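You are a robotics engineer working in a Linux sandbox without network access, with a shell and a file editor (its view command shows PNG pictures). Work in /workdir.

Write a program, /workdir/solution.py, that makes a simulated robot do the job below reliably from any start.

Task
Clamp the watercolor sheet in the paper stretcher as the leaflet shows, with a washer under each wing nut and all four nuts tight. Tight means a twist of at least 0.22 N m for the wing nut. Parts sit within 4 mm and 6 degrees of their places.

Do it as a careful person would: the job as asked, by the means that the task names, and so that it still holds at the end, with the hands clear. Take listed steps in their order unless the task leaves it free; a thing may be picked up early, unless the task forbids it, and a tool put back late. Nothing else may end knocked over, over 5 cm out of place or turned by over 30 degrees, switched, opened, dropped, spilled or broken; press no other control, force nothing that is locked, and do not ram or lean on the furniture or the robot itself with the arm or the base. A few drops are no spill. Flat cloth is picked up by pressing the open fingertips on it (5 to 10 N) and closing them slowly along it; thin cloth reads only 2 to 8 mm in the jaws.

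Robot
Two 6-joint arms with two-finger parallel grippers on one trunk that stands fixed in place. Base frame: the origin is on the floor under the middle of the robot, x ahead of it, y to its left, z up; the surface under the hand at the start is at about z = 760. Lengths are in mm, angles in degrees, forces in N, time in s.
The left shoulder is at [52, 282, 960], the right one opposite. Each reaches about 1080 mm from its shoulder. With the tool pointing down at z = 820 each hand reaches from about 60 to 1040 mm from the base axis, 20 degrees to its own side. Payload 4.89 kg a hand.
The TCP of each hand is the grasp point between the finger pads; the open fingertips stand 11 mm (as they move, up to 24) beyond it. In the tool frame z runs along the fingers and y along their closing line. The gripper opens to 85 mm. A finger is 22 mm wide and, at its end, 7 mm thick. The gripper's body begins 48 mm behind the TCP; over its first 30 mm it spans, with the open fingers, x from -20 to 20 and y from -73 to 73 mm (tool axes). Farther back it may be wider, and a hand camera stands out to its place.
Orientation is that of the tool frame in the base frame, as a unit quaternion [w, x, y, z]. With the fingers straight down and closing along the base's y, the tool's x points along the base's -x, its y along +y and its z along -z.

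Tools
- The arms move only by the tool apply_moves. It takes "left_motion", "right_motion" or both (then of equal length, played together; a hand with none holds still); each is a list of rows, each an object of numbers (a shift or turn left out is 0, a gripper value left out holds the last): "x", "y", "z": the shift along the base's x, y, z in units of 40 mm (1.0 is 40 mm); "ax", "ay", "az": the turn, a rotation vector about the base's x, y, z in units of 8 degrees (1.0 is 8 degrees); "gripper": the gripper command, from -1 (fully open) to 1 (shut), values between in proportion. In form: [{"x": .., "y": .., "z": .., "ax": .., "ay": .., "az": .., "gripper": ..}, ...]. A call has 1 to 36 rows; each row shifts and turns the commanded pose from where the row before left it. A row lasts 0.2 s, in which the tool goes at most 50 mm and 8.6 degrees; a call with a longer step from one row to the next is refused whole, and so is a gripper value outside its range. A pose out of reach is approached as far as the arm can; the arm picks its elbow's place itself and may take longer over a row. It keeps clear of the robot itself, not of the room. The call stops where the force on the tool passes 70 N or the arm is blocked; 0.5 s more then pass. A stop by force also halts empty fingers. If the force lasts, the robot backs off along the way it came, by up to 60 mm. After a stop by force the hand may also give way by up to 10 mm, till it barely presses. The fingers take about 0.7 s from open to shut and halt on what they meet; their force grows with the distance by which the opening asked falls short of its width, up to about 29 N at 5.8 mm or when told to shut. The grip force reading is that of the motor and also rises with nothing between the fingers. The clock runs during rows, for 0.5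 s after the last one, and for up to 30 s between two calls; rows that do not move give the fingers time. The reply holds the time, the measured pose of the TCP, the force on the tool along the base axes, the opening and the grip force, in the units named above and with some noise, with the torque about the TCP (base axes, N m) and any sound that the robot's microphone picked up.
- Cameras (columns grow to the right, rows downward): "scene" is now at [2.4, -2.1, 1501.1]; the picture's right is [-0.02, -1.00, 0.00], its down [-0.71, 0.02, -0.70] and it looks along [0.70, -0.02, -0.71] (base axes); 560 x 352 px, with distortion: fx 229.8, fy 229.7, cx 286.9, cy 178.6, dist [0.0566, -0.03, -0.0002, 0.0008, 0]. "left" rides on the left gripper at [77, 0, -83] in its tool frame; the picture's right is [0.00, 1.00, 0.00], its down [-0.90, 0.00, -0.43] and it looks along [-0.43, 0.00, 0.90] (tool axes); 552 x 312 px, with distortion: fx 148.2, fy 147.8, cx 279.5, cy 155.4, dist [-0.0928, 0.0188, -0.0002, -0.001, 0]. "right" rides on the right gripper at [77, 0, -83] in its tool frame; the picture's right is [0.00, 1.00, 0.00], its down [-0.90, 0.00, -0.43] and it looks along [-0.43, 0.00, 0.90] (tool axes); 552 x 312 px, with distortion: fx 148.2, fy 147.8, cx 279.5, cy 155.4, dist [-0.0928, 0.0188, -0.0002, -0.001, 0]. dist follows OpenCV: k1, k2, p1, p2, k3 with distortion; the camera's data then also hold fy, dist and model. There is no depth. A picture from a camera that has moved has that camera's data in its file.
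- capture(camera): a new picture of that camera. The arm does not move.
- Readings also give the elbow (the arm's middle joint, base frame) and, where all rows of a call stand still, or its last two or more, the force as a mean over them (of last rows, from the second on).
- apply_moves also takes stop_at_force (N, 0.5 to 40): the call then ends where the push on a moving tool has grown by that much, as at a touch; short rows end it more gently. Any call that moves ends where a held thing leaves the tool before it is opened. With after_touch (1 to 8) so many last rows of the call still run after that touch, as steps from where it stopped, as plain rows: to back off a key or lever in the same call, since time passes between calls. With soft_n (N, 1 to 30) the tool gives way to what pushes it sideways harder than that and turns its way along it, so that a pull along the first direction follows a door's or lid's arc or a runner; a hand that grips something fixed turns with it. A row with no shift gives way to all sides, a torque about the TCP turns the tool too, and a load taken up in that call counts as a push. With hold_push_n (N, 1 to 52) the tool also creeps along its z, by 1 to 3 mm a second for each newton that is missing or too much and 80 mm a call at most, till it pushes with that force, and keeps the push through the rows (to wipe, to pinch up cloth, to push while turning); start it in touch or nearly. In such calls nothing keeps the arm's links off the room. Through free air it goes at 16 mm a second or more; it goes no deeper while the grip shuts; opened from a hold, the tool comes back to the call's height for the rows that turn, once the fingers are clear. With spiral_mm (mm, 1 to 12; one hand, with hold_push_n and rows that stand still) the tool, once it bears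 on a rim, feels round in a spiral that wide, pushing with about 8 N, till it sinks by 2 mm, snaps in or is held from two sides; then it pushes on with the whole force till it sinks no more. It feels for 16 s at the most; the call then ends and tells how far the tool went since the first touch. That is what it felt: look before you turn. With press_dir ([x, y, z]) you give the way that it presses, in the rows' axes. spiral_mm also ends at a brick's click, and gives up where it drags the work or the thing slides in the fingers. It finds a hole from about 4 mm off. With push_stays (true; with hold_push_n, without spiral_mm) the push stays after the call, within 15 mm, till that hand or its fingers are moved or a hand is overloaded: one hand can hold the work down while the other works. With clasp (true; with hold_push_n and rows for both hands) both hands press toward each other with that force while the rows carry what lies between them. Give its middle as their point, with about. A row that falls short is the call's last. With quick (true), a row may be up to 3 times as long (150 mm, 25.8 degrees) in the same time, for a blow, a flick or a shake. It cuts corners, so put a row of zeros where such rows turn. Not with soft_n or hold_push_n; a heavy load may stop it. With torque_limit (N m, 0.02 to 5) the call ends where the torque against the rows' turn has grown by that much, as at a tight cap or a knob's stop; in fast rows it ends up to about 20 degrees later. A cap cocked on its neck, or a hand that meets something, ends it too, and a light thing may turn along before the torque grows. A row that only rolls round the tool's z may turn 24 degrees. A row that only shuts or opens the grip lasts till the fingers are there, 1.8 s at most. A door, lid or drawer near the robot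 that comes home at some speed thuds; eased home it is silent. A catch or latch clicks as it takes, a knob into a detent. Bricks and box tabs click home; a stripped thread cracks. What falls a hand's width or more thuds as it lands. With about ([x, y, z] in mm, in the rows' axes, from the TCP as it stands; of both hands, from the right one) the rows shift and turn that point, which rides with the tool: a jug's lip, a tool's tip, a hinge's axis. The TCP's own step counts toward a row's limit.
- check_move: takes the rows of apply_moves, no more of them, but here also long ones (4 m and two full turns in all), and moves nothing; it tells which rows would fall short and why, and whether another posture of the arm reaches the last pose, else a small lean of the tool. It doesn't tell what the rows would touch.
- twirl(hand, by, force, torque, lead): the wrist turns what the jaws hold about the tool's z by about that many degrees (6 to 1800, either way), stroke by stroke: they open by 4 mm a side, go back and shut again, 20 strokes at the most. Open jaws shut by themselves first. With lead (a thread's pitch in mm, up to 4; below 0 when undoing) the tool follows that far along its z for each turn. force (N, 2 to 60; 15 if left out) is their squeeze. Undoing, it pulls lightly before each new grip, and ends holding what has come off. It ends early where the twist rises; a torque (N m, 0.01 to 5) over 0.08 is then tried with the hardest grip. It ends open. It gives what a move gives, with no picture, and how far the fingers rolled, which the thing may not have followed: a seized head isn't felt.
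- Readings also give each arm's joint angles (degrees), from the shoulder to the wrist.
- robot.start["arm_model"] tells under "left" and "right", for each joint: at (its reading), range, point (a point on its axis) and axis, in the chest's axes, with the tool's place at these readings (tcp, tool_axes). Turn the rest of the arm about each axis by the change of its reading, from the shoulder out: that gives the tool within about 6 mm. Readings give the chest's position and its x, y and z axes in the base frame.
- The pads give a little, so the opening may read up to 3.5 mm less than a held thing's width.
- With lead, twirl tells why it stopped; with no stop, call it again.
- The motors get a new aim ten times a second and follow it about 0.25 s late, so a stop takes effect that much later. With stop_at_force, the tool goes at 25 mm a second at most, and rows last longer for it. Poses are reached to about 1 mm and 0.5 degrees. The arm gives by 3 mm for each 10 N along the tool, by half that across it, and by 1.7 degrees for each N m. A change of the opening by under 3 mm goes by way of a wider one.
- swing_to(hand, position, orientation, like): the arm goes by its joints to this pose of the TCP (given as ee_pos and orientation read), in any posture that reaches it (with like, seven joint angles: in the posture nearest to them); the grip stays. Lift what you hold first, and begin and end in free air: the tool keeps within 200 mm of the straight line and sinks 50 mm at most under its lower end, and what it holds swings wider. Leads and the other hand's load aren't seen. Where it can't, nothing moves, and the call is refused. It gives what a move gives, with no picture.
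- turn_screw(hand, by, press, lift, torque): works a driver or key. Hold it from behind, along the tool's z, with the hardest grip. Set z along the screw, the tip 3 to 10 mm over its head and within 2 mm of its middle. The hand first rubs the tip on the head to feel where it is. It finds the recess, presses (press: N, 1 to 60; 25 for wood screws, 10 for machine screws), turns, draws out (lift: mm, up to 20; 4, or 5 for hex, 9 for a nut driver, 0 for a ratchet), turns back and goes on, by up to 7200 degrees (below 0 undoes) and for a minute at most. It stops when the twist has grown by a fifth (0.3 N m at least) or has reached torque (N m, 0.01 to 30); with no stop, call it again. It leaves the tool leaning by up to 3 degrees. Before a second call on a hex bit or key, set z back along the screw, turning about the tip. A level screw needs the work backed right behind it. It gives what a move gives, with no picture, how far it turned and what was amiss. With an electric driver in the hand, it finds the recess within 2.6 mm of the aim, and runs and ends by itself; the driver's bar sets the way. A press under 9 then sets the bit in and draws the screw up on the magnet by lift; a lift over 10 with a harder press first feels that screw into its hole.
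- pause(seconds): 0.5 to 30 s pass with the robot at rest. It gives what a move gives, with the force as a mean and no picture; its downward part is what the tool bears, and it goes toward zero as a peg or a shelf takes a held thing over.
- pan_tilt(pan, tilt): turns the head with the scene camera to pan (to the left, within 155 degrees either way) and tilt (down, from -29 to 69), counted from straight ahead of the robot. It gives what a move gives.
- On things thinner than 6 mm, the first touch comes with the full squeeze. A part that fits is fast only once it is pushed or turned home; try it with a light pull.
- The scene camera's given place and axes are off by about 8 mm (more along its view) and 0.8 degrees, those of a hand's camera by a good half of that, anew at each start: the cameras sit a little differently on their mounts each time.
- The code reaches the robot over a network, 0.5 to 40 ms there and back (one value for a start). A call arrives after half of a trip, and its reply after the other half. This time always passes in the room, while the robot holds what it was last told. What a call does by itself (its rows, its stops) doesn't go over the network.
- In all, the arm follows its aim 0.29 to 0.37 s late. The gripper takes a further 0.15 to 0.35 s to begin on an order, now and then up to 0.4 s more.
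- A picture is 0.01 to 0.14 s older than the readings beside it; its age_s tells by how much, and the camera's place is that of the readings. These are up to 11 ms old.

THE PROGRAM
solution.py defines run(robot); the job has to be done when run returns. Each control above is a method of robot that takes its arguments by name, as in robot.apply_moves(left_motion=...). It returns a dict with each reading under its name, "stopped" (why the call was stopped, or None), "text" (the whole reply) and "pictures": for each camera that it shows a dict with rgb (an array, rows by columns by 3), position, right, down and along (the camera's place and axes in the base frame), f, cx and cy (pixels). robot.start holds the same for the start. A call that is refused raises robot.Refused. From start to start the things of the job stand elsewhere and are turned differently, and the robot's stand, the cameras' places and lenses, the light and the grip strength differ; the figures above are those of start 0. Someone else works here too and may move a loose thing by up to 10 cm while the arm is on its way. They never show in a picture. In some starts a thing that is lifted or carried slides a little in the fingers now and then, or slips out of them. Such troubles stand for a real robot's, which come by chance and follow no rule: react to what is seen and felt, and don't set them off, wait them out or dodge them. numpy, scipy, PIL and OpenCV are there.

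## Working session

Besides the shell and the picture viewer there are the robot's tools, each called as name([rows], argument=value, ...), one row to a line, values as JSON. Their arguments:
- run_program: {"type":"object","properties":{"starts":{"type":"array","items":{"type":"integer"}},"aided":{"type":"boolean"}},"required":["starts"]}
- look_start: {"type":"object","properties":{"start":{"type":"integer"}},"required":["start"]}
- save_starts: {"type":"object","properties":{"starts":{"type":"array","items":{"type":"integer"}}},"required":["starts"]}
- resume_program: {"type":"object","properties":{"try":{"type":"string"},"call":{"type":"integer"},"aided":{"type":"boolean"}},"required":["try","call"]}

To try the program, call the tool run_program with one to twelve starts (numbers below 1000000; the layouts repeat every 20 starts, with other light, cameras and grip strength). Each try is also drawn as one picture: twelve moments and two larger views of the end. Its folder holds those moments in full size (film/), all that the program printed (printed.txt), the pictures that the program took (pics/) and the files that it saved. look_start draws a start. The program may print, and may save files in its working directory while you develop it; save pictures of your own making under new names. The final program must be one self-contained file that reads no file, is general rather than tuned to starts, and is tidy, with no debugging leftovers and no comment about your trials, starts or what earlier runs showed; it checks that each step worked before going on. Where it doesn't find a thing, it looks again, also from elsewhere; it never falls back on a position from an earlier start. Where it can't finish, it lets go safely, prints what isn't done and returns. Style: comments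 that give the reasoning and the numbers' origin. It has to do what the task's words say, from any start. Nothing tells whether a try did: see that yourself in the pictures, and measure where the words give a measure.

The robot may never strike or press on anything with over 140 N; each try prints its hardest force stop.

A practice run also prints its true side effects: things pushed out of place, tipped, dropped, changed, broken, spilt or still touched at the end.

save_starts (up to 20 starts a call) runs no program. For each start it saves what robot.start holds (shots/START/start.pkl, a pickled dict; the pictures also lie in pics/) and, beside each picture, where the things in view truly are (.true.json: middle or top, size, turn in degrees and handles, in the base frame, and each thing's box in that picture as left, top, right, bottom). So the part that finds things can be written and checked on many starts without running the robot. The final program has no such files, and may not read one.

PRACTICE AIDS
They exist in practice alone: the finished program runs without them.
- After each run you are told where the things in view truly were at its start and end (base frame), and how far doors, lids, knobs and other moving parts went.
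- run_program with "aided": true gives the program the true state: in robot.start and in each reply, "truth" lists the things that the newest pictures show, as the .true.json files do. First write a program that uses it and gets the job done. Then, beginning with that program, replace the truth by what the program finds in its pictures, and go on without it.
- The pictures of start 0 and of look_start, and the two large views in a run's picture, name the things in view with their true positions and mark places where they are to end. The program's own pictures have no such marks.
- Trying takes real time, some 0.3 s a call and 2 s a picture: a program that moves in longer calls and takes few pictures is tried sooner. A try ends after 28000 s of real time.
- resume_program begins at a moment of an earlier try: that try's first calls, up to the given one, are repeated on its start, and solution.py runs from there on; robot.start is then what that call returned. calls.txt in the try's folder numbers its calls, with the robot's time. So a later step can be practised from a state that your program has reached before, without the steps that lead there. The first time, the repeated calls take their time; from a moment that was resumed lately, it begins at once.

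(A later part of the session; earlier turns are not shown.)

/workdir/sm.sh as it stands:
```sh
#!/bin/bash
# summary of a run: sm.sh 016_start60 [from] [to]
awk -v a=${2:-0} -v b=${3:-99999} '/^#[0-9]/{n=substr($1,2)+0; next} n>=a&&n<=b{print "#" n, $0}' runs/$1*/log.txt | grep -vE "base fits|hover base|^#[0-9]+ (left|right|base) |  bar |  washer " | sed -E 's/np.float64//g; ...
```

```bash
cd /workdir; head -c 29000 src/f_job.py
```

```text
# ------------------------------------------------------------------------------------------
# The job
# ------------------------------------------------------------------------------------------
PINCH = 14.0                    # how far the fingertips reach over the sheet's edge
NUT_TIPS = HUB_HEIGHT + 1.5     # the fingertips' height on a nut: on its wings, clear of the hub
WING_WIDTH = 3.6
CLEAR_OF_WINGS = 52.0           # the wings span 34 mm, and the nut may stand a little off the tool's axis
LEAD_IN = 0.7                   # half of the 1.4 mm that a nut sinks when its hole finds the stud
TIGHT = 0.32                    # N m: well over the 0.22 asked, whatever the sensor's 0.03 of noise
TRIES = 7


def pinch_axes(pitch):
    """Tool axes for a level edge: fingers one above the other, pointing along x and down by pitch."""
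    return turn((0, pitch, 0)) @ np.array([[0, 0, 1], [-1, 0, 0], [0, -1, 0]], float)


def from_above(tips, opening, tilt=0.0):
    """The tool in a part's frame, closing along the part's y with its fingertips at this point."""
    return Pose(tips, downward(0, tilt)) * Pose(-UP * fingertip(opening))


NUT_GRASP = from_above(UP * NUT_TIPS, WING_WIDTH)


class Load:
    """What a hand holds: its pose in the tool's frame, and the way back to where it was taken."""

    def __init__(self, shape, held, taken_at, width, opening):
        self.shape, self.held, self.width, self.opening = shape, held, width, opening
        self.way = [taken_at]
        self.on_stud = False


class Job(Workplace):
    def persist(self, step, *arguments):
        """Tries a step again after a slip or a miss."""
        for attempt in range(TRIES):
            try:
                return step(*arguments, attempt)
            except Setback as setback:
                print("SETBACK", setback)  #D
                reason = setback
                self.let_go()
        raise Unfinished(reason)

    def let_go(self):
        """Puts what is still held back where it was taken, and raises the hands."""
        self.measured_by = None
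        for hand in (self.left, self.right):
            try:
                if hand.holding and (not hand.load.on_stud or self.draw_off(hand)):
                    self.put_back(hand)
            except Setback:
                if hand.holding:
                    hand.shift(UP * (TABLE_Z - hand.pose.p[2]), step=4, stop_at_force=4)
            if hand.load:
                self.expect(hand.load.shape, hand.pose * hand.load.held, dropped=not hand.holding)
                self.release(hand)
            if hand.pose.p[2] < TRAVEL_Z - 3:
                hand.shift(-25 * hand.pose.R[:, 2], step=8)
                hand.shift(UP * max(0.0, TRAVEL_Z - hand.pose.p[2]))

    def put_back(self, hand):
        taken_at, *way = hand.load.way
        if hand.load.shape is SHEET:        # it has to leave the studs the way it came
            for pose in way[::-1]:
                hand.go(pose, step=15)
        else:
            hand.travel(taken_at.moved(UP * 25))
        hand.move(taken_at, step=4, stop_at_force=5)

    def draw_off(self, hand):
        """Lifts the load off its stud, unless it is fast there and the stretcher would come along.

        A corner of the stretcher weighs 2.5 N or more, a bar under 0.7 N.
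        """
        for rise in (4, 14):
            hand.shift(UP * rise, step=2)
            if hand.lift() < -1.8:
                hand.shift(-UP * (rise + 2), step=2, stop_at_force=5)
                return False
        hand.load.on_stud = False
        return True

    def release(self, hand):
        opening, hand.load = hand.load.opening, None
        hand.grip(opening)

    def take(self, hand, shape, pose, goal, width, opening, slack):
        """Grips a part with the tool at `goal`, after a last look at whether it is still there.

        The fingers may land on something beside the part, up to `slack` short of the goal.
        """
        hand.travel(goal * Pose(-UP * 30), opening)
        again = fit(shape, pose, [hand.look()], (3, 3, 0.5, 0, 0, 3), (4, 2, 1.5))
        print("take", shape.name, again.p - pose.p, round(again.quality, 2))  #D
        if again.quality < 0.25 or apart(again.p, pose.p) > 3:
            raise Setback(f"the {shape.name} has been moved")
        hand.settle(goal * Pose(-UP * 14))
        if hand.move(goal, step=4, stop_at_force=5):
            hand.shift(UP * 1.0)
        elif shape is NUT:                  # it will be turned about the tool's axis
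            hand.settle(goal)
        if np.linalg.norm(hand.pose.p - goal.p) > slack:
            raise Setback(f"the fingers do not get down beside the {shape.name}")
        hand.grip(0)
        if not 0.6 * width < hand.opening < width + 3:
            hand.grip(opening)
            raise Setback(f"the fingers did not get hold of the {shape.name}")
        # The pads centre the part between them and square it up; along them it stays as it lay.
        held = Pose((hand.pose.inverse() * pose).p * (1, 0, 1), goal.R.T @ pose.R)
        hand.load = Load(shape, held, hand.pose, width, opening)
        self.seen[shape].pop(0)
        hand.go(hand.pose.moved(UP * 25), step=10)

    # ---------------------------------------------------------------------------- the sheet
    def lay_sheet(self, attempt):
        """The left hand pinches an edge; the right one's camera watches from above the stretcher."""
        hand, sheet = self.locate(SHEET)
        if apart(sheet.p, self.base.p) < 250:
            self.park(hand)
        self.see_base(self.right)
        if not self.sheet_is_on(sheet):
            # x runs from the pinched edge into the sheet, and across the stretcher from the left.
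            across = flat((0, 0, 0), 90 * (abs(wrap(self.base.yaw, 180)) < 45))
            self.pinch_sheet(hand, facing(sheet * across, -45) * across.inverse(), across)
            self.hang_sheet(hand, across)
            self.park(hand)
            view = self.see_base(self.right)
            sheet = fit(SHEET, self.base * Pose(UP * BASE_SIZE[2]), [view], (5, 5, 5, 3, 3, 3), (6, 4, 2, 1.5))
            self.expect(SHEET, sheet)
            if sheet.quality < 0.4 or not self.sheet_is_on(sheet):
                raise Setback("the sheet does not lie flat on the stretcher")
        self.fitted.append((SHEET, Pose(UP * BASE_SIZE[2])))

    def sheet_is_on(self, sheet):
        holes = (self.base.inverse() * facing(sheet, self.base.yaw))(np.c_[STUDS, np.zeros(4)])
        print("  holes", np.abs(holes[:, :2] - STUDS).max().round(1), holes[:, 2], round(sheet.quality, 2))  #D
        return np.abs(holes[:, :2] - STUDS).max() < 5 and holes[:, 2].max() < BASE_SIZE[2] + 12

    def pinch_sheet(self, hand, sheet, across):
        """Takes the edge that overhangs the rest.  The tool must point down by 36 degrees to clear the table."""
        half = np.abs(across.R[:, 0]) @ SHEET_SIZE / 2
        edge = flat((sheet * across)((PINCH / 2 - half, 0, 0.4)), (sheet * across).yaw)

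        def pinching(pitch):
            return edge * Pose(R=pinch_axes(pitch)) * Pose(-UP * (fingertip(0) - PINCH / 2))

        grasp = pinching(36).moved(UP * 1.0)
        hand.travel(grasp.moved(-40 * grasp.R[:, 2] + 20 * UP), 14)
        again = fit(SHEET, sheet, [hand.look()], (3, 3, 1, 0, 0, 2), (6, 4, 2, 1.5))
        print("take sheet", again.p - sheet.p, round(again.quality, 2))  #D
        if again.quality < 0.3 or apart(again.p, sheet.p) > 4:
            raise Setback("the sheet has been moved")
        hand.settle(grasp.moved(-25 * grasp.R[:, 2]))
        hand.move(grasp, stop_at_force=5)
        if np.linalg.norm(hand.pose.p - grasp.p) > 5:
            raise Setback("the lower finger does not get under the sheet")
        hand.grip(0)
        if hand.opening < 0.5:
            hand.grip(14)
            raise Setback("the fingers did not get hold of the sheet")
        # The sheet lies flat between the pads as soon as it is off its rest.
        held = pinching(0).inverse() * edge * Pose((half - PINCH / 2, 0, -0.4))
        hand.load = Load(SHEET, held * across.inverse(), hand.pose, SHEET_SIZE[2], 16)
        self.seen[SHEET].pop(0)
        for pitch, height, step in ((30, 30, 8), (15, 90, 20)):
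            hand.load.way.append(pinching(pitch).moved(UP * height))
            hand.go(hand.load.way[-1], step=step)

    def hang_sheet(self, hand, across):
        """Hooks the far holes over their studs, then lowers the near ones over theirs."""
        load, base = hand.load, facing(self.base * across, -90)
        half, stud = np.abs(across.R[:, 0]) @ SHEET_SIZE / 2, np.abs(across.R[:2, 0]) @ STUDS[0]
        held, pinch = load.held * across, Pose((PINCH / 2 - half, 0, 0))
        self.measured_by = None

        def measured(expected, freedom):
            """The pads fix the sheet's plane, but it may have turned or slid between them."""
            view = self.right.look()
            starts = [expected * pinch * flat((0, 0, 0), yaw) * pinch.inverse() for yaw in (0, -8, 8)]
            pose = best_of([fit(SHEET, p * across.inverse(), [view], freedom, (10, 6, 4, 2, 1.5), p.R)
                            for p in starts], 0.0)
            print("  sheet", round(pose.quality, 2), round(pose.holes, 2), base.inverse()(pose.p), rotvec(base.R.T @ pose.R @ across.R))  #D
            if pose.quality < 0.3:
                raise Setback("the sheet is not where the hand should have it")
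            return pose * across

        def carrying(height):
            """The tool with the sheet's far end down by 16 degrees, its far holes this high over the studs."""
            return base * Pose((stud, 0, STUD_TOP + height), turn((0, 16, 0))) * Pose((-stud, 0, 0)) * held.inverse()

        def lying(pitch, back):
            """The sheet with its far edge on the base, drawn back so that the near holes meet their studs."""
            return base * Pose((half - back, 0, BASE_SIZE[2] - 1), turn((0, pitch, 0))) * Pose((-half, 0, 0))

        def prying(pitch, back):
            """The tool for that pose of the sheet, at 34 degrees so that its body clears the table."""
            return lying(pitch, back) * pinch * Pose(R=turn((0, 34 - pitch, 0))) * pinch.inverse() * held.inverse()

        load.way.append(carrying(18))
        hand.go(carrying(18), step=25)
        for attempt in range(4):
            for height in (8, 4):
                held = hand.pose.inverse() * measured(hand.pose * held, (6, 6, 1.5, 0.5, 0.7, 4))
                hand.settle(carrying(height), held((stud, 0, 0)))
            hooked = carrying(BASE_SIZE[2] - STUD_TOP + 2.5)
            hand.move(hooked, step=5, stop_at_force=3)
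            far_holes = base.inverse()(measured(hand.pose * held, (6, 6, 5, 1, 4, 4))((stud, 0, 0)))
            print("  far holes", far_holes, hand.pose.p[2] - hooked.p[2])  #D
            if far_holes[2] < BASE_SIZE[2] + 14 and hand.pose.p[2] < hooked.p[2] + 10:
                break
            hand.go(carrying(12), step=8)
        else:
            raise Setback("the sheet's far holes do not go over their studs")

        over = np.degrees(np.arcsin((STUD_TOP - BASE_SIZE[2] + 5) / (half + stud)))
        low = np.degrees(np.arcsin(15 / (2 * half - PINCH)))     # room for the lower finger
        load.way += [hooked, prying(16, 0)]
        hand.go(prying(16, 0), prying(over, 2.5), step=4)
        for along, beside in ((0, 0), (0, 0), (-2, 0), (2, 0), (0, 1.5), (0, -1.5)):
            near_holes = base.inverse()(measured(lying(over, 2.5), (4, 4, 1.5, 0.5, 1, 2))((-stud, 0, 0)))
            beside += (hand.pose.p - prying(over, 2.5).p) @ base.R[:, 1] - near_holes[1]
            aside = base.R @ (along, beside, 0)
            hand.settle(prying(over, 2.5).moved(aside), held(pinch.p))
            down = prying(low, 3).moved(aside)
            hand.move(prying((over + low) / 2, 3).moved(aside), down, step=2, stop_at_force=5)
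            print("  near holes", near_holes, aside, hand.pose.p[2] - down.p[2])  #D
            if hand.pose.p[2] < down.p[2] + 6:
                self.release(hand)
                hand.shift(-25 * base.R[:, 0], step=8)
                return
            hand.go(prying(over, 2.5).moved(aside), step=4)
        raise Setback("the sheet's near holes do not go over their studs")

    # ------------------------------------------------------------- bars, washers and nuts
    def grasp_for(self, hand, pose, seat, tips, width):
        """The tool's pose on a part: upright, or leaning as little as it takes to reach both places."""
        def spare(grasp):
            return min(hand.spare((where * grasp).moved(UP * 55)) for where in (pose, self.base * seat))

        grasps = [from_above(tips, width, tilt) for tilt in (0, -10, 10, -20, 20)]
        return pose * max(grasps, key=lambda grasp: min(spare(grasp), MARGIN))

    def in_hand(self, hand, view):
        """A bar's pose in the fingers is plain to see; they hide too much of a nut."""
        load = hand.load
        if load.shape.holes:
            starts = [hand.pose * load.held * Pose((x, 0, 0), turn((0, pitch, 0)))
                      for x, pitch in ((0, 0), (0, -8), (0, 8), (-10, 0), (10, 0))]
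            poses = [fit(load.shape, p, [view], (10, 1, 1, 0, 5, 0.5), (6, 4, 2, 1.5), p.R) for p in starts]
            pose = best_of(poses, 0.4)
            if pose is None:
                raise Setback(f"the {load.shape.name} does not sit well in the fingers")
            now = hand.pose.inverse() * pose
            print("  held", round(pose.quality, 2), now.p - load.held.p, rotvec(now.R @ load.held.R.T))  #D
            load.held = now

    def to_stud(self, hand, seat, mouth, depth):
        """Carries the load over its stud or studs and lowers it till it touches; short of `depth`, it feels round.

        `seat` is its place in the stretcher's frame and `mouth` the height of its hole's lower end.
        Returns the tool's height with that end level with the studs' tips.
        """
        load = hand.load

        def goal(height):
            return (self.base * seat).moved(UP * (STUD_TOP - mouth - seat.p[2] + height)) * load.held.inverse()

        for _ in range(2):
            self.know_base(hand)
            self.measured_by = None
            hand.travel(goal(30))
            view = hand.look()
            self.in_hand(hand, view)
            base = self.refit_base(self.base, view, (3, 3, 0, 0, 0, 1), (4, 2, 1.5))
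            print("  hover base", round(base.quality, 2), (base.p - self.base.p)[:2], round(base.yaw - self.base.yaw, 2))  #D
            if base.quality > 0.3 and apart(base.p, self.base.p) < 2.5:     # nobody has moved it
                self.base = flat((base.p + self.base.p) / 2, self.base.yaw)
                break
        hand.go(goal(8), stop_at_force=6)
        hand.settle(goal(3), load.held.p)
        off = hand.pose(load.held.p) - goal(3)(load.held.p)  #D
        load.on_stud, tips = True, goal(0).p[2]
        hand.shift(UP * (tips - 6 - hand.pose.p[2]), step=1.2, stop_at_force=4)
        print("DEPTH", load.shape.name, round(tips - hand.pose.p[2], 2), "off", off[:2])  #D
        if tips - hand.pose.p[2] < depth:
            hand.play([row()] * 3, hold_push_n=5, spiral_mm=4, press_dir=[0, 0, -1])
            print("SPIRAL", round(tips - hand.pose.p[2], 2), (hand.pose(load.held.p) - goal(3)(load.held.p))[:2])  #D
        return tips

    def jiggle(self, hand, push):
        """Presses down while circling by more than the holes' play, which frees a lap that rests on an edge."""
        corners = [vec()] + [1.3 * toward(self.base.yaw + 45 + 90 * k) for k in range(8)] + [vec()]
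        hand.play([row(b - a) for a, b in zip(corners, corners[1:])] + [row()] * 2,
                  hold_push_n=push, press_dir=[0, 0, -1])

    def slide_on(self, hand, seat, mouth):
        """Puts a bar or a washer over its studs, and lets go only once it is well down them."""
        for _ in range(3):
            tips = self.to_stud(hand, seat, mouth, 1.0)
            seated = tips - (STUD_TOP - mouth - seat.p[2])
            if tips - hand.pose.p[2] > 4:
                hand.shift(UP * (seated - 1 - hand.pose.p[2]), step=3, stop_at_force=5)
            for push in (6, 10, 15):
                if hand.pose.p[2] < seated + 2 or tips - hand.pose.p[2] < 0.7:
                    break
                print("  before", round(hand.pose.p[2] - seated, 2))  #D
                self.jiggle(hand, push)
            print("SEATED", round(hand.pose.p[2] - seated, 2))  #D
            if hand.pose.p[2] < seated + 3 or not self.draw_off(hand):
                return self.release(hand)
        raise Setback(f"the {hand.load.shape.name} does not go down its stud")

    def is_in_place(self, hand, shape, seat):
        """Whether a look from above shows a part on this seat."""
        view = self.see_base(hand)
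        pose = fit(shape, self.base * seat, [view], (2, 2, 0, 0, 0, 1), (3, 2, 1.5))
        print("CHECK", shape.name, round(pose.quality, 2), (self.base * seat).inverse()(pose.p), round(contrast(shape, pose, [view]), 2))  #D
        return pose.quality > 0.35 and apart(pose.p, self.base(seat.p)) < 3 and contrast(shape, pose, [view]) > 0.2

    def put_on(self, shape, seat, attempt):
        """A bar or a washer.  One that got onto its studs in a failed try stays there."""
        target = self.base(seat.p)
        if not (attempt and self.is_in_place(self.hand_for(target), shape, seat)):
            hand, pose = self.locate(shape, target if shape is WASHER else None)
            self.know_base(hand)
            if shape is WASHER:     # the tips end just above its underside; a new try takes it another way round
                pose, aim = flat(pose.p, (0, 60, -60)[attempt % 3]), flat(seat.p, -self.base.yaw)
                self.take(hand, shape, pose, self.grasp_for(hand, pose, aim, UP * 1.0, 20), 20, 32, 3)
                self.slide_on(hand, aim, 0.0)
            else:                   # the camera stays on the near side of the hand or beside it, off the leaflet
                aim = self.base.inverse() * facing(self.base * seat, np.clip(pose.yaw, -20, 20))
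                tips = vec((0, 25, -25)[attempt % 3], 0, -3.0)
                self.take(hand, shape, pose, self.grasp_for(hand, pose, aim, tips, BAR_WIDTH), BAR_WIDTH, 39, 6.5)
                self.slide_on(hand, aim, shape.lap_zs[0])
            if not self.is_in_place(hand, shape, seat):
                self.expect(shape, self.base * seat, dropped=True)
                raise Setback(f"the {shape.name} is not in its place")
        self.fitted.append((shape, seat))

    def set_down(self, hand, nut):
        """Stands a nut on the middle of the sheet, where either hand can take it squarely."""
        self.know_base(hand)
        spot, axis = self.base(UP * SHEET_TOP), nut.R[:, 2]
        if lean(axis) < 50:
            nut = facing(nut, 0)
            self.take(hand, NUT, nut, nut * NUT_GRASP, WING_WIDTH, 18, 3.5)
            R = downward()
        else:
            # Held across the wings' tips, it comes upright as the tool tilts by 75 degrees.
            along = self.base.R[:, int(abs(self.base.R[1, 1]) > 0.7)]
            room = (STUD_Y if abs(self.base.R[1, 1]) > 0.7 else STUD_X) - BAR_WIDTH / 2
            along = along * -hand.side * np.sign(along[1])
            spot = spot + along * (room - 35)
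            bearing = hand.bearing(nut.p)
            yaw = bearing + np.clip(wrap(heading(-axis) - bearing), -168, 168)
            grasp = Pose(nut(UP * 19), downward(yaw, -10))
            grasp.p[2] = nut(UP * 5)[2] - 7.0 + 2.5
            self.take(hand, NUT, nut, grasp * Pose(-UP * fingertip(33)), 33, 46, 3.5)
            R = downward(heading(-along), 65)
        part = Pose(R=R) * hand.load.held
        goal = Pose(spot - vec(*part.p[:2], part(NUT.corners)[:, 2].min()), R)
        hand.travel(Pose(goal.p + UP * 60, downward(tool_yaw(goal))))
        hand.go(goal.moved(UP * 40))
        hand.settle(goal.moved(UP * 8))
        hand.shift(-UP * 10, step=1.2, stop_at_force=3)
        print("STAND", hand.pose.p - goal.p)  #D
        self.release(hand)
        hand.shift(-30 * R[:, 2] + 10 * UP, step=8)
        self.expect(NUT, flat(spot))

    def start_nut(self, hand, seat):
        """Turns the held nut onto its thread, and keeps hold till a light pull shows it fast."""
        bearing = hand.bearing(self.base(seat.p))
        for _ in range(4):
            tips = self.to_stud(hand, flat(seat.p, bearing + 100 - self.base.yaw), 0.0, LEAD_IN)
            hand.play(roll_rows(-250), hold_push_n=4, torque_limit=0.15)
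            print("  fore", round(tips - hand.pose.p[2], 2), hand.reading("force"))  #D
            if not self.draw_off(hand):
                hand.load = None
                return
        raise Setback("the wing nut does not take the thread")

    def grip_wings(self, hand):
        """Shuts on a nut's wings.  The pads turn a free nut into line, unless its wings stand right across."""
        for _ in range(3):
            hand.grip(0)
            if 2 < hand.opening < 7:
                return
            lost = hand.opening <= 2
            hand.grip(CLEAR_OF_WINGS)
            if lost:
                break
            hand.play(roll_rows(-70 * np.sign(hand.wound(hand.pose) - hand.bearing(hand.pose.p))))
        raise Setback("the fingers lost the wing nut")

    def twist(self, hand):
        """The torque against tightening, as the mean of three readings."""
        values = []
        for _ in range(3):
            hand.play([row()])
            values.append(-hand.reading("ft_torque")[2])
        return float(np.mean(values))

    def tighten(self, hand):
        """Half turns of the held nut, after each of which its wings stand as before, till it is tight."""
        for stroke in range(30):
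            room = hand.wound(hand.pose) - (hand.bearing(hand.pose.p) - 150)
            if room < 40:
                upright = rotvec(downward(tool_yaw(hand.pose)) @ hand.pose.R.T)
                hand.play([grip_row(CLEAR_OF_WINGS), row(spin=upright)] + roll_rows(180))
                self.grip_wings(hand)
                room = hand.wound(hand.pose) - (hand.bearing(hand.pose.p) - 150)
            if hand.play(roll_rows(-room), hold_push_n=4, torque_limit=TIGHT):
                for _ in range(6):
                    twist = self.twist(hand)
                    print("TWIST", stroke, round(twist, 3), round(hand.wound(hand.pose), 1), hand.pose.p)  #D
                    if twist > TIGHT - 0.04:
                        return
                    if not hand.play(roll_rows(-24, 3), torque_limit=max(0.05, TIGHT - twist)):
                        break
        raise Setback("the wing nut does not get tight")

    def hand_at(self, place):
        """The hand for a stud's nut: the right one, on whose side the nuts lie, if it reaches."""
        return self.use(self.right if self.right.reaches(place) else self.left)

    def nut_on(self, hand, seat):
        """The pose of the nut on a stud, or None."""
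        self.see_base(hand)
        nut = self.inspect_nut(hand, NUT, self.base * seat)
        if nut is None or apart(nut.p, self.base(seat.p)) > 4 or lean(nut.R[:, 2]) > 12:
            return None
        return flat((*self.base(seat.p)[:2], np.clip(nut.p[2], TABLE_Z + NUT_SEAT, TABLE_Z + STUD_TOP)), nut.yaw)

    def go_to_nut(self, hand, nut):
        """Grips a nut on its stud with room in the wrist for tightening."""
        goal = facing(nut, hand.bearing(nut.p)) * NUT_GRASP
        hand.travel(goal.moved(UP * 22), 24)
        hand.settle(goal.moved(UP * 12))
        hand.move(goal, step=4, stop_at_force=5)
        if hand.pose.p[2] > goal.p[2] + 4:
            raise Setback("the fingers do not get down beside the wing nut")
        self.measured_by = None
        self.grip_wings(hand)

    def fit_nut(self, seat, attempt):
        target = self.base(seat.p)
        nut = self.nut_on(self.hand_at(target), seat) if attempt else None
        if nut is not None:
            hand = self.hand_at(target)
            self.go_to_nut(hand, nut)
        else:
            for _ in range(4):
                hand, nut = self.locate(NUT, target)
                if lean(nut.R[:, 2]) <= 12 and hand.reaches(target):
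                    break
                self.set_down(hand, nut)
            else:
                raise Setback("the wing nut cannot be taken squarely")
            self.know_base(hand)
            nut = facing(nut, 0)
            self.take(hand, NUT, nut, nut * NUT_GRASP, WING_WIDTH, 18, 3.5)
            self.start_nut(hand, seat)
        self.tighten(hand)
        nut = self.base.inverse() * hand.pose * NUT_GRASP.inverse()
        print("NUT", nut.p - seat.p)  #D
        hand.grip(30)
        self.fitted.append((NUT, flat(seat.p, nut.yaw)))

    def check_nut(self, seat, attempt):
        """Tightening one nut may ease its neighbours, so each is tried once more."""
        hand = self.hand_at(self.base(seat.p))
        if attempt:
            nut = self.nut_on(hand, seat)
            if nut is None:
                raise Setback("the wing nut is not seen on its stud")
        else:
            self.see_base(hand)
            nut = self.base * seat
        self.go_to_nut(hand, nut)
        print("RETIGHTEN from", round(hand.wound(hand.pose), 1), hand.opening)  #D
        self.tighten(hand)
        hand.grip(30)

    def steps(self):
        """The leaflet's steps.  Nuts go on crosswise, which clamps the sheet evenly."""
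        yield "the sheet", self.lay_sheet, ()
        for side in (1, -1):
            yield "a short bar", self.put_on, (SHORT_BAR, flat((side * STUD_X, 0, SHEET_TOP + 7), 90))
        for side in (1, -1):
            yield "a long bar", self.put_on, (LONG_BAR, flat((0, side * STUD_Y, SHEET_TOP + 7)))
        for stud in STUDS:
            yield "a washer", self.put_on, (WASHER, flat((*stud, FRAME_TOP)))
        for stud in STUDS:
            yield "a wing nut", self.fit_nut, (flat((*stud, NUT_SEAT)),)
        for shape, seat in list(self.fitted):
            if shape is NUT:
                yield "the check of a wing nut", self.check_nut, (seat,)


def run(robot):
    job, doing = Job(robot), "the survey"
    try:
        job.survey()
        for doing, step, arguments in job.steps():
            print("==", doing)  #D
            job.persist(step, *arguments)
        print("Done: the sheet is clamped and all four wing nuts are tight.")
    except (Unfinished, Setback) as reason:
        print(f"Not done: {doing} and what follows ({reason}).")
        job.let_go()
    if job.origin is not None:
        for hand in (job.left, job.right):
            job.park(hand)
```

```bash
cd /workdir; for s in 69 70 74; do echo "=== $s"; ./sm.sh 016_start$s 0 99999 110 | grep -E "==|SETBACK|SEATED|TWIST|NUT|Not done|before|fore|SPIRAL|Traceback" | awk '{printf "%s | ", $0} END{print ""}' | cut -c1-4500; done
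```

```text
=== 69
#15 == the sheet | #47 == a short bar | #71 SEATED -0.38 | #75 == a short bar | #97 SPIRAL 25.23 [1. -0.12] | #98 SEATED 0.97 | #102 == a long bar | #121 before 6.12 | #122 before 4.22 | #123 before 3.92 | #124 SEATED 3.82 | #139 before 6.12 | #140 before 3.32 | #141 before 3.22 | #142 SEATED 3.02 | #155 SEATED 0.38 | #159 == a long bar | #178 before 6.09 | #179 before 3.99 | #180 SEATED -1.31 | #184 == a washer | #209 SEATED 0.1 | #213 == a washer | #227 SETBACK the fingers did not get hold of the washer | #258 SEATED 0.5 | #262 == a washer | #284 SEATED 0.21 | #288 == a washer | #310 before 11.1 | #311 before 10.2 | #312 SEATED 0.0 | #316 == a wing nut | #345 fore 2.0 [0.6 2.9 4.2] | #384 TWIST 10 0.1 -108.7 [569.9 63.8 834.3] | #388 TWIST 10 0.13 -110.0 [569.7 63.9 834.2] | #392 TWIST 10 0.12 -111.0 [569.7 63.9 834.2] | #396 TWIST 10 0.11 -111.8 [569.7 63.8 834.2] | #400 TWIST 10 0.08 -112.7 [569.7 63.9 834.2] | #404 TWIST 10 0.13 -113.8 [569.7 63.9 834.2] | #411 TWIST 11 0.19 62.6 [569.6 64. 834.4] | #415 TWIST 11 0.15 61.7 [569.6 64. 834.4] | #419 TWIST 11 0.11 60.9 [569.6 64. 834.4] | #423 TWIST 11 0.05 59.7 [569.6 64. 834.4] | #427 TWIST 11 0.15 58.8 [569.5 64. 834.4] | #431 TWIST 11 0.09 57.9 [569.5 64. 834.4] | #436 TWIST 12 0.28 54.8 [569.3 63.7 834.5] | #436 NUT [-0.96 1.74 -1.34] | #437 == a wing nut | #468 SPIRAL 1.2 [-1.05 -0.36] | #469 fore 1.8 [3.4 2.2 3.2] | #508 TWIST 10 0.12 -129.4 [695.1 -116.6 834.6] | #512 TWIST 10 0.12 -130.5 [695.2 -116.6 834.6] | #516 TWIST 10 0.13 -131.5 [695.1 -116.6 834.6] | #520 TWIST 10 0.10 -132.4 [695.1 -116.6 834.6] | #524 TWIST 10 0.15 -133.6 [695.1 -116.7 834.5] | #528 TWIST 10 0.13 -134.4 [695.1 -116.6 834.5] | #535 TWIST 11 0.2 41.4 [695. -117. 834.6] | #539 TWIST 11 0.15 40.6 [695. -117. 834.6] |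 #543 TWIST 11 0.13 39.7 [695. -117. 834.6] | #547 TWIST 11 0.07 38.7 [695. -117. 834.6] | #551 TWIST 11 0.14 37.6 [695. -117. 834.6] | #555 TWIST 11 0.10 36.6 [694.9 -117. 834.6] | #560 TWIST 12 0.23 33.5 [694.9 -117.1 834.5] | #564 TWIST 12 0.07 32.6 [694.9 -117.1 834.5] | #568 TWIST 12 0.07 31.8 [694.8 -117.2 834.5] | #572 TWIST 12 0.14 30.7 [694.7 -117.1 834.6] | #576 TWIST 12 0.09 29.9 [694.7 -117.1 834.6] | #580 TWIST 12 0.06 29.0 [694.4 -117.2 834.6] | #585 TWIST 13 0.29 24.6 [694.4 -117.3 834.6] | #585 NUT [-2.4 1.43 -1.25] | #586 == a wing nut | #613 fore 1.9 [-3.5 -4.3 2.7] | #652 TWIST 10 -0.02 -56.1 [691.7 69.4 834.5] | #656 TWIST 10 -0.06 -58.9 [692.1 69.1 834.5] | #660 TWIST 10 -0.26 -59.5 [691.9 69. 834.4] | #664 TWIST 10 -0.76 -63.5 [691.9 68.3 834.4] | #675 SETBACK the fingers lost the wing nut | #694 TWIST 0 -0.36 112.3 [692.5 66.7 835.6] | #698 TWIST 0 -0.84 94.5 [693.2 64.4 835.6] | #710 SETBACK the fingers lost the wing nut | #728 TWIST 0 0.03 92.9 [695.6 55.6 835.3] | #732 TWIST 0 -0.13 92.3 [695.6 55.5 835.3] | #736 TWIST 0 -0.35 91.5 [695.6 55.3 835.3] | #740 TWIST 0 -0.86 78.2 [695.3 54.1 835.3] | #748 TWIST 2 0.0 -70.5 [694.9 56.6 843.4] | #752 SETBACK the fingers lost the wing nut | #762 SETBACK the stretcher was not found | #770 SETBACK the stretcher was not found | #778 SETBACK the stretcher was not found | #786 SETBACK the stretcher was not found | #786 Not done: a wing nut and what follows (the stretcher was not found). | 
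=== 70
#15 == the sheet | #52 == a short bar | #72 SEATED -0.11 | #76 == a short bar | #98 SEATED -0.26 | #102 == a long bar | #123 before 10.26 | #124 before 10.16 | #125 before 10.06 | #126 SEATED 9.96 | #142 before 5.59 | #143 before 2.59 | #144 before 2.39 | #145 SEATED 2.29 | #149 == a long bar | #163 SETBACK the right hand was stopped: stopped in row 11 (right hand): the held thing left the tool; the com | #187 SPIRAL 2.48 [-2.46 0.74] | #187 before 16.72 | #188 before 16.62 | #189 before 16.62 | #190 SEATED 16.52 | #211 before 17.48 | #212 before 17.38 | #213 before 17.28 | #214 SEATED 17.18 | #232 before 16.86 | #233 before 16.76 | #234 before 16.66 | #235 SEATED 16.66 | #239 SETBACK the long bar does not go down its stud | #267 SPIRAL 18.63 [-0.41 0.33] | #268 SEATED 0.57 | #272 == a washer | #297 SEATED 0.2 | #301 == a washer | #325 SEATED 0.8 | #329 == a washer | #353 SEATED 0.1 | #357 == a washer | #382 SPIRAL 12.1 [-0.31 -0.05] | #383 SEATED -0.1 | #387 SETBACK the washer is not in its place | #390 == a wing nut | #415 fore 2.2 [1.7 -2.1 3.3] | #460 TWIST 10 0.14 -108.7 [701.3 124.5 834.4] | #464 TWIST 10 0.11 -109.8 [701.3 124.5 834.4] | #468 TWIST 10 0.13 -111.0 [701.3 124.5 834.3] | #472 TWIST 10 0.11 -112.2 [701.3 124.5 834.3] | #476 TWIST 10 0.12 -113.3 [701.3 124.6 834.3] | #480 TWIST 10 0.13 -114.6 [701.3 124.6 834.3] | #487 TWIST 11 0.20 60.9 [701.2 125. 834.8] | #491 TWIST 11 0.11 60.0 [701.2 125. 834.8] | #495 TWIST 11 0.11 58.8 [701.3 125. 834.8] | #499 TWIST 11 0.07 57.7 [701.3 125. 834.7] | #503 TWIST 11 0.09 56.5 [701.3 125. 834.7] | #507 TWIST 11 0.07 55.5 [701.3 125.1 834.7] | #512 TWIST 12 0.28 52.0 [701.3 125.1 834.7] | #516 TWIST 12 0.06 51.2 [701.5 125.1 834.7] | #520 TWIST 12 -0.10 50.6 [701.5 125.1 834.7] | #524 TWIST 12 -0.24 48.8 [701.5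 125.1 834.7] | #529 TWIST 13 -0.68 -42.8 [701.7 124.1 833.9] | #534 TWIST 14 -0.83 -88.9 [700.8 123.4 833.6] | #545 SETBACK the fingers lost the wing nut | #570 TWIST 0 -0.52 107.2 [703.7 122.1 835.2] | #575 TWIST 1 -0.26 71.8 [702.2 122.5 835.6] | #580 TWIST 2 0.0 -113.4 [701.5 122.3 843.6] | #584 SETBACK the fingers lost the wing nut | #603 TWIST 0 -0.16 95.2 [703.8 107.8 835.6] | #607 TWIST 0 -0.55 92.1 [703.5 107.2 835.4] | #612 TWIST 1 -0.20 55.5 [702.8 109. 836.5] | #617 TWIST 2 0.02 -46.6 [703.6 108.7 843.4] | #622 SETBACK the fingers lost the wing nut | #641 TWIST 0 -0.42 86.4 [702.8 95.2 835.9] | #646 TWIST 1 -0.20 47.0 [703. 96.9 836.9] | #651 TWIST 2 0.02 -40.0 [702.6 96.5 843.4] | #656 SETBACK the fingers lost the wing nut | #674 TWIST 0 -0.25 78.4 [701.4 84.4 835.6] | #678 TWIST 0 -0.71 62.0 [700.8 83.5 835.8] | #686 TWIST 2 0.00 -78.2 [701.2 85.4 843.2] | #690 SETBACK the fingers lost the wing nut | #712 TWIST 0 -0.12 65.3 [696.5 72.4 836.1] | #716 TWIST 0 -0.35 64.0 [696.1 72. 836.1] | #728 SETBACK the fingers lost the wing nut | #770 SPIRAL 0.2 [2.01 -11.15] | #771 fore 8.9 [-2.6 0.4 -0.2] | #782 SETBACK the right hand was stopped: stopped in row 3 (right hand): the force on the tool changed by as mu | #788 Not done: a wing nut and what follows (the right hand was stopped: stopped in row 3 (right hand): the for | 
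=== 74
#15 == the sheet | #49 == a short bar | #68 SEATED -0.35 | #72 == a short bar | #97 SEATED 0.8 | #101 == a long bar | #114 SETBACK the long bar has slipped out of the fingers | #142 SPIRAL 14.89 [-0.56 5.63] | #143 SEATED 1.61 | #147 == a long bar | #165 before 16.26 | #166 before 6.56 | #167 before 2.56 | #168 SEATED 2.46 | #172 == a washer | #196 SEATED 0.2 | #200 == a washer | #224 SEATED 0.4 | #228 == a washer | #247 before 10.8 | #248 before 7.2 | #249 before 5.8 | #250 SEATED 5.7 | #262 before 9.8 | #263 SEATED -1.0 | #267 == a washer | #293 SEATED 0.2 | #297 == a wing nut | #320 SETBACK the wing nut has slipped out of the fingers | #358 SPIRAL -2.0 [-1.15 -0.69] | #359 fore -1.3 [-1.4 -0.5 3.9] | #398 TWIST 10 0.15 -107.8 [686.1 167.8 834.6] | #402 TWIST 10 0.08 -109.0 [686.1 167.8 834.6] | #406 TWIST 10 0.09 -110.4 [686. 167.8 834.6] | #410 TWIST 10 0.10 -111.3 [686. 167.8 834.5] | #414 TWIST 10 0.09 -112.4 [686. 167.8 834.5] | #418 TWIST 10 0.13 -113.5 [685.9 167.8 834.5] | #425 TWIST 11 0.2 62.1 [685.6 167.6 834.7] | #429 TWIST 11 0.09 61.2 [685.5 167.5 834.7] | #433 TWIST 11 0.1 60.1 [685.5 167.5 834.7] | #437 TWIST 11 0.1 59.0 [685.4 167.5 834.7] | #441 TWIST 11 0.12 58.2 [685.4 167.5 834.7] | #445 TWIST 11 0.11 57.0 [685.4 167.6 834.7] | #450 TWIST 12 0.29 53.7 [685.3 167.5 834.6] | #450 NUT [0.61 1.6 -1.24] | #451 == a wing nut | #482 SPIRAL -0.9 [-3.62 -2.96] | #483 fore -0.2 [0.1 -0.9 3.3] | #528 TWIST 10 0.07 -121.8 [808.2 -15.6 834.7] | #532 TWIST 10 0.11 -123.2 [808.2 -15.7 834.7] | #536 TWIST 10 0.08 -124.3 [808.1 -15.7 834.7] | #540 TWIST 10 0.09 -125.4 [808.2 -15.6 834.7] | #544 TWIST 10 0.09 -126.5 [808.2 -15.6 834.7] | #548 TWIST 10 0.07 -127.4 [808.2 -15.6 834.7] | #555 TWIST 11 0.22 47.6 [808. -15.3 834.1] | #559 TWIST 11 0.12 46.8 [808.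 -15.3 834.1] | #563 TWIST 11 0.17 45.6 [808. -15.3 834.1] | #567 TWIST 11 0.14 44.6 [808. -15.3 834.1] | #571 TWIST 11 0.14 43.7 [807.7 -15.4 834.1] | #575 TWIST 11 0.03 42.6 [807.7 -15.5 834.1] | #580 TWIST 12 0.31 39.0 [807.7 -15.5 834.] | #580 NUT [-1.92 3.6 -1.85] | #581 == a wing nut | #602 SETBACK the wing nut has slipped out of the fingers | #672 SETBACK the wing nut has slipped out of the fingers | #710 SPIRAL 0.2 [-1.66 1.14] | #711 fore 1.1 [1.8 2.1 3.4] | #756 TWIST 10 -0.58 -95.9 [807.8 167.3 834.4] | #763 TWIST 11 -0.26 38.4 [808.5 166.3 835.4] | #771 SETBACK the fingers lost the wing nut | #781 SETBACK the stretcher was not found | #789 SETBACK the stretcher was not found | #797 SETBACK the stretcher was not found | #805 SETBACK the stretcher was not found | #805 Not done: a wing nut and what follows (the stretcher was not found). | 
```

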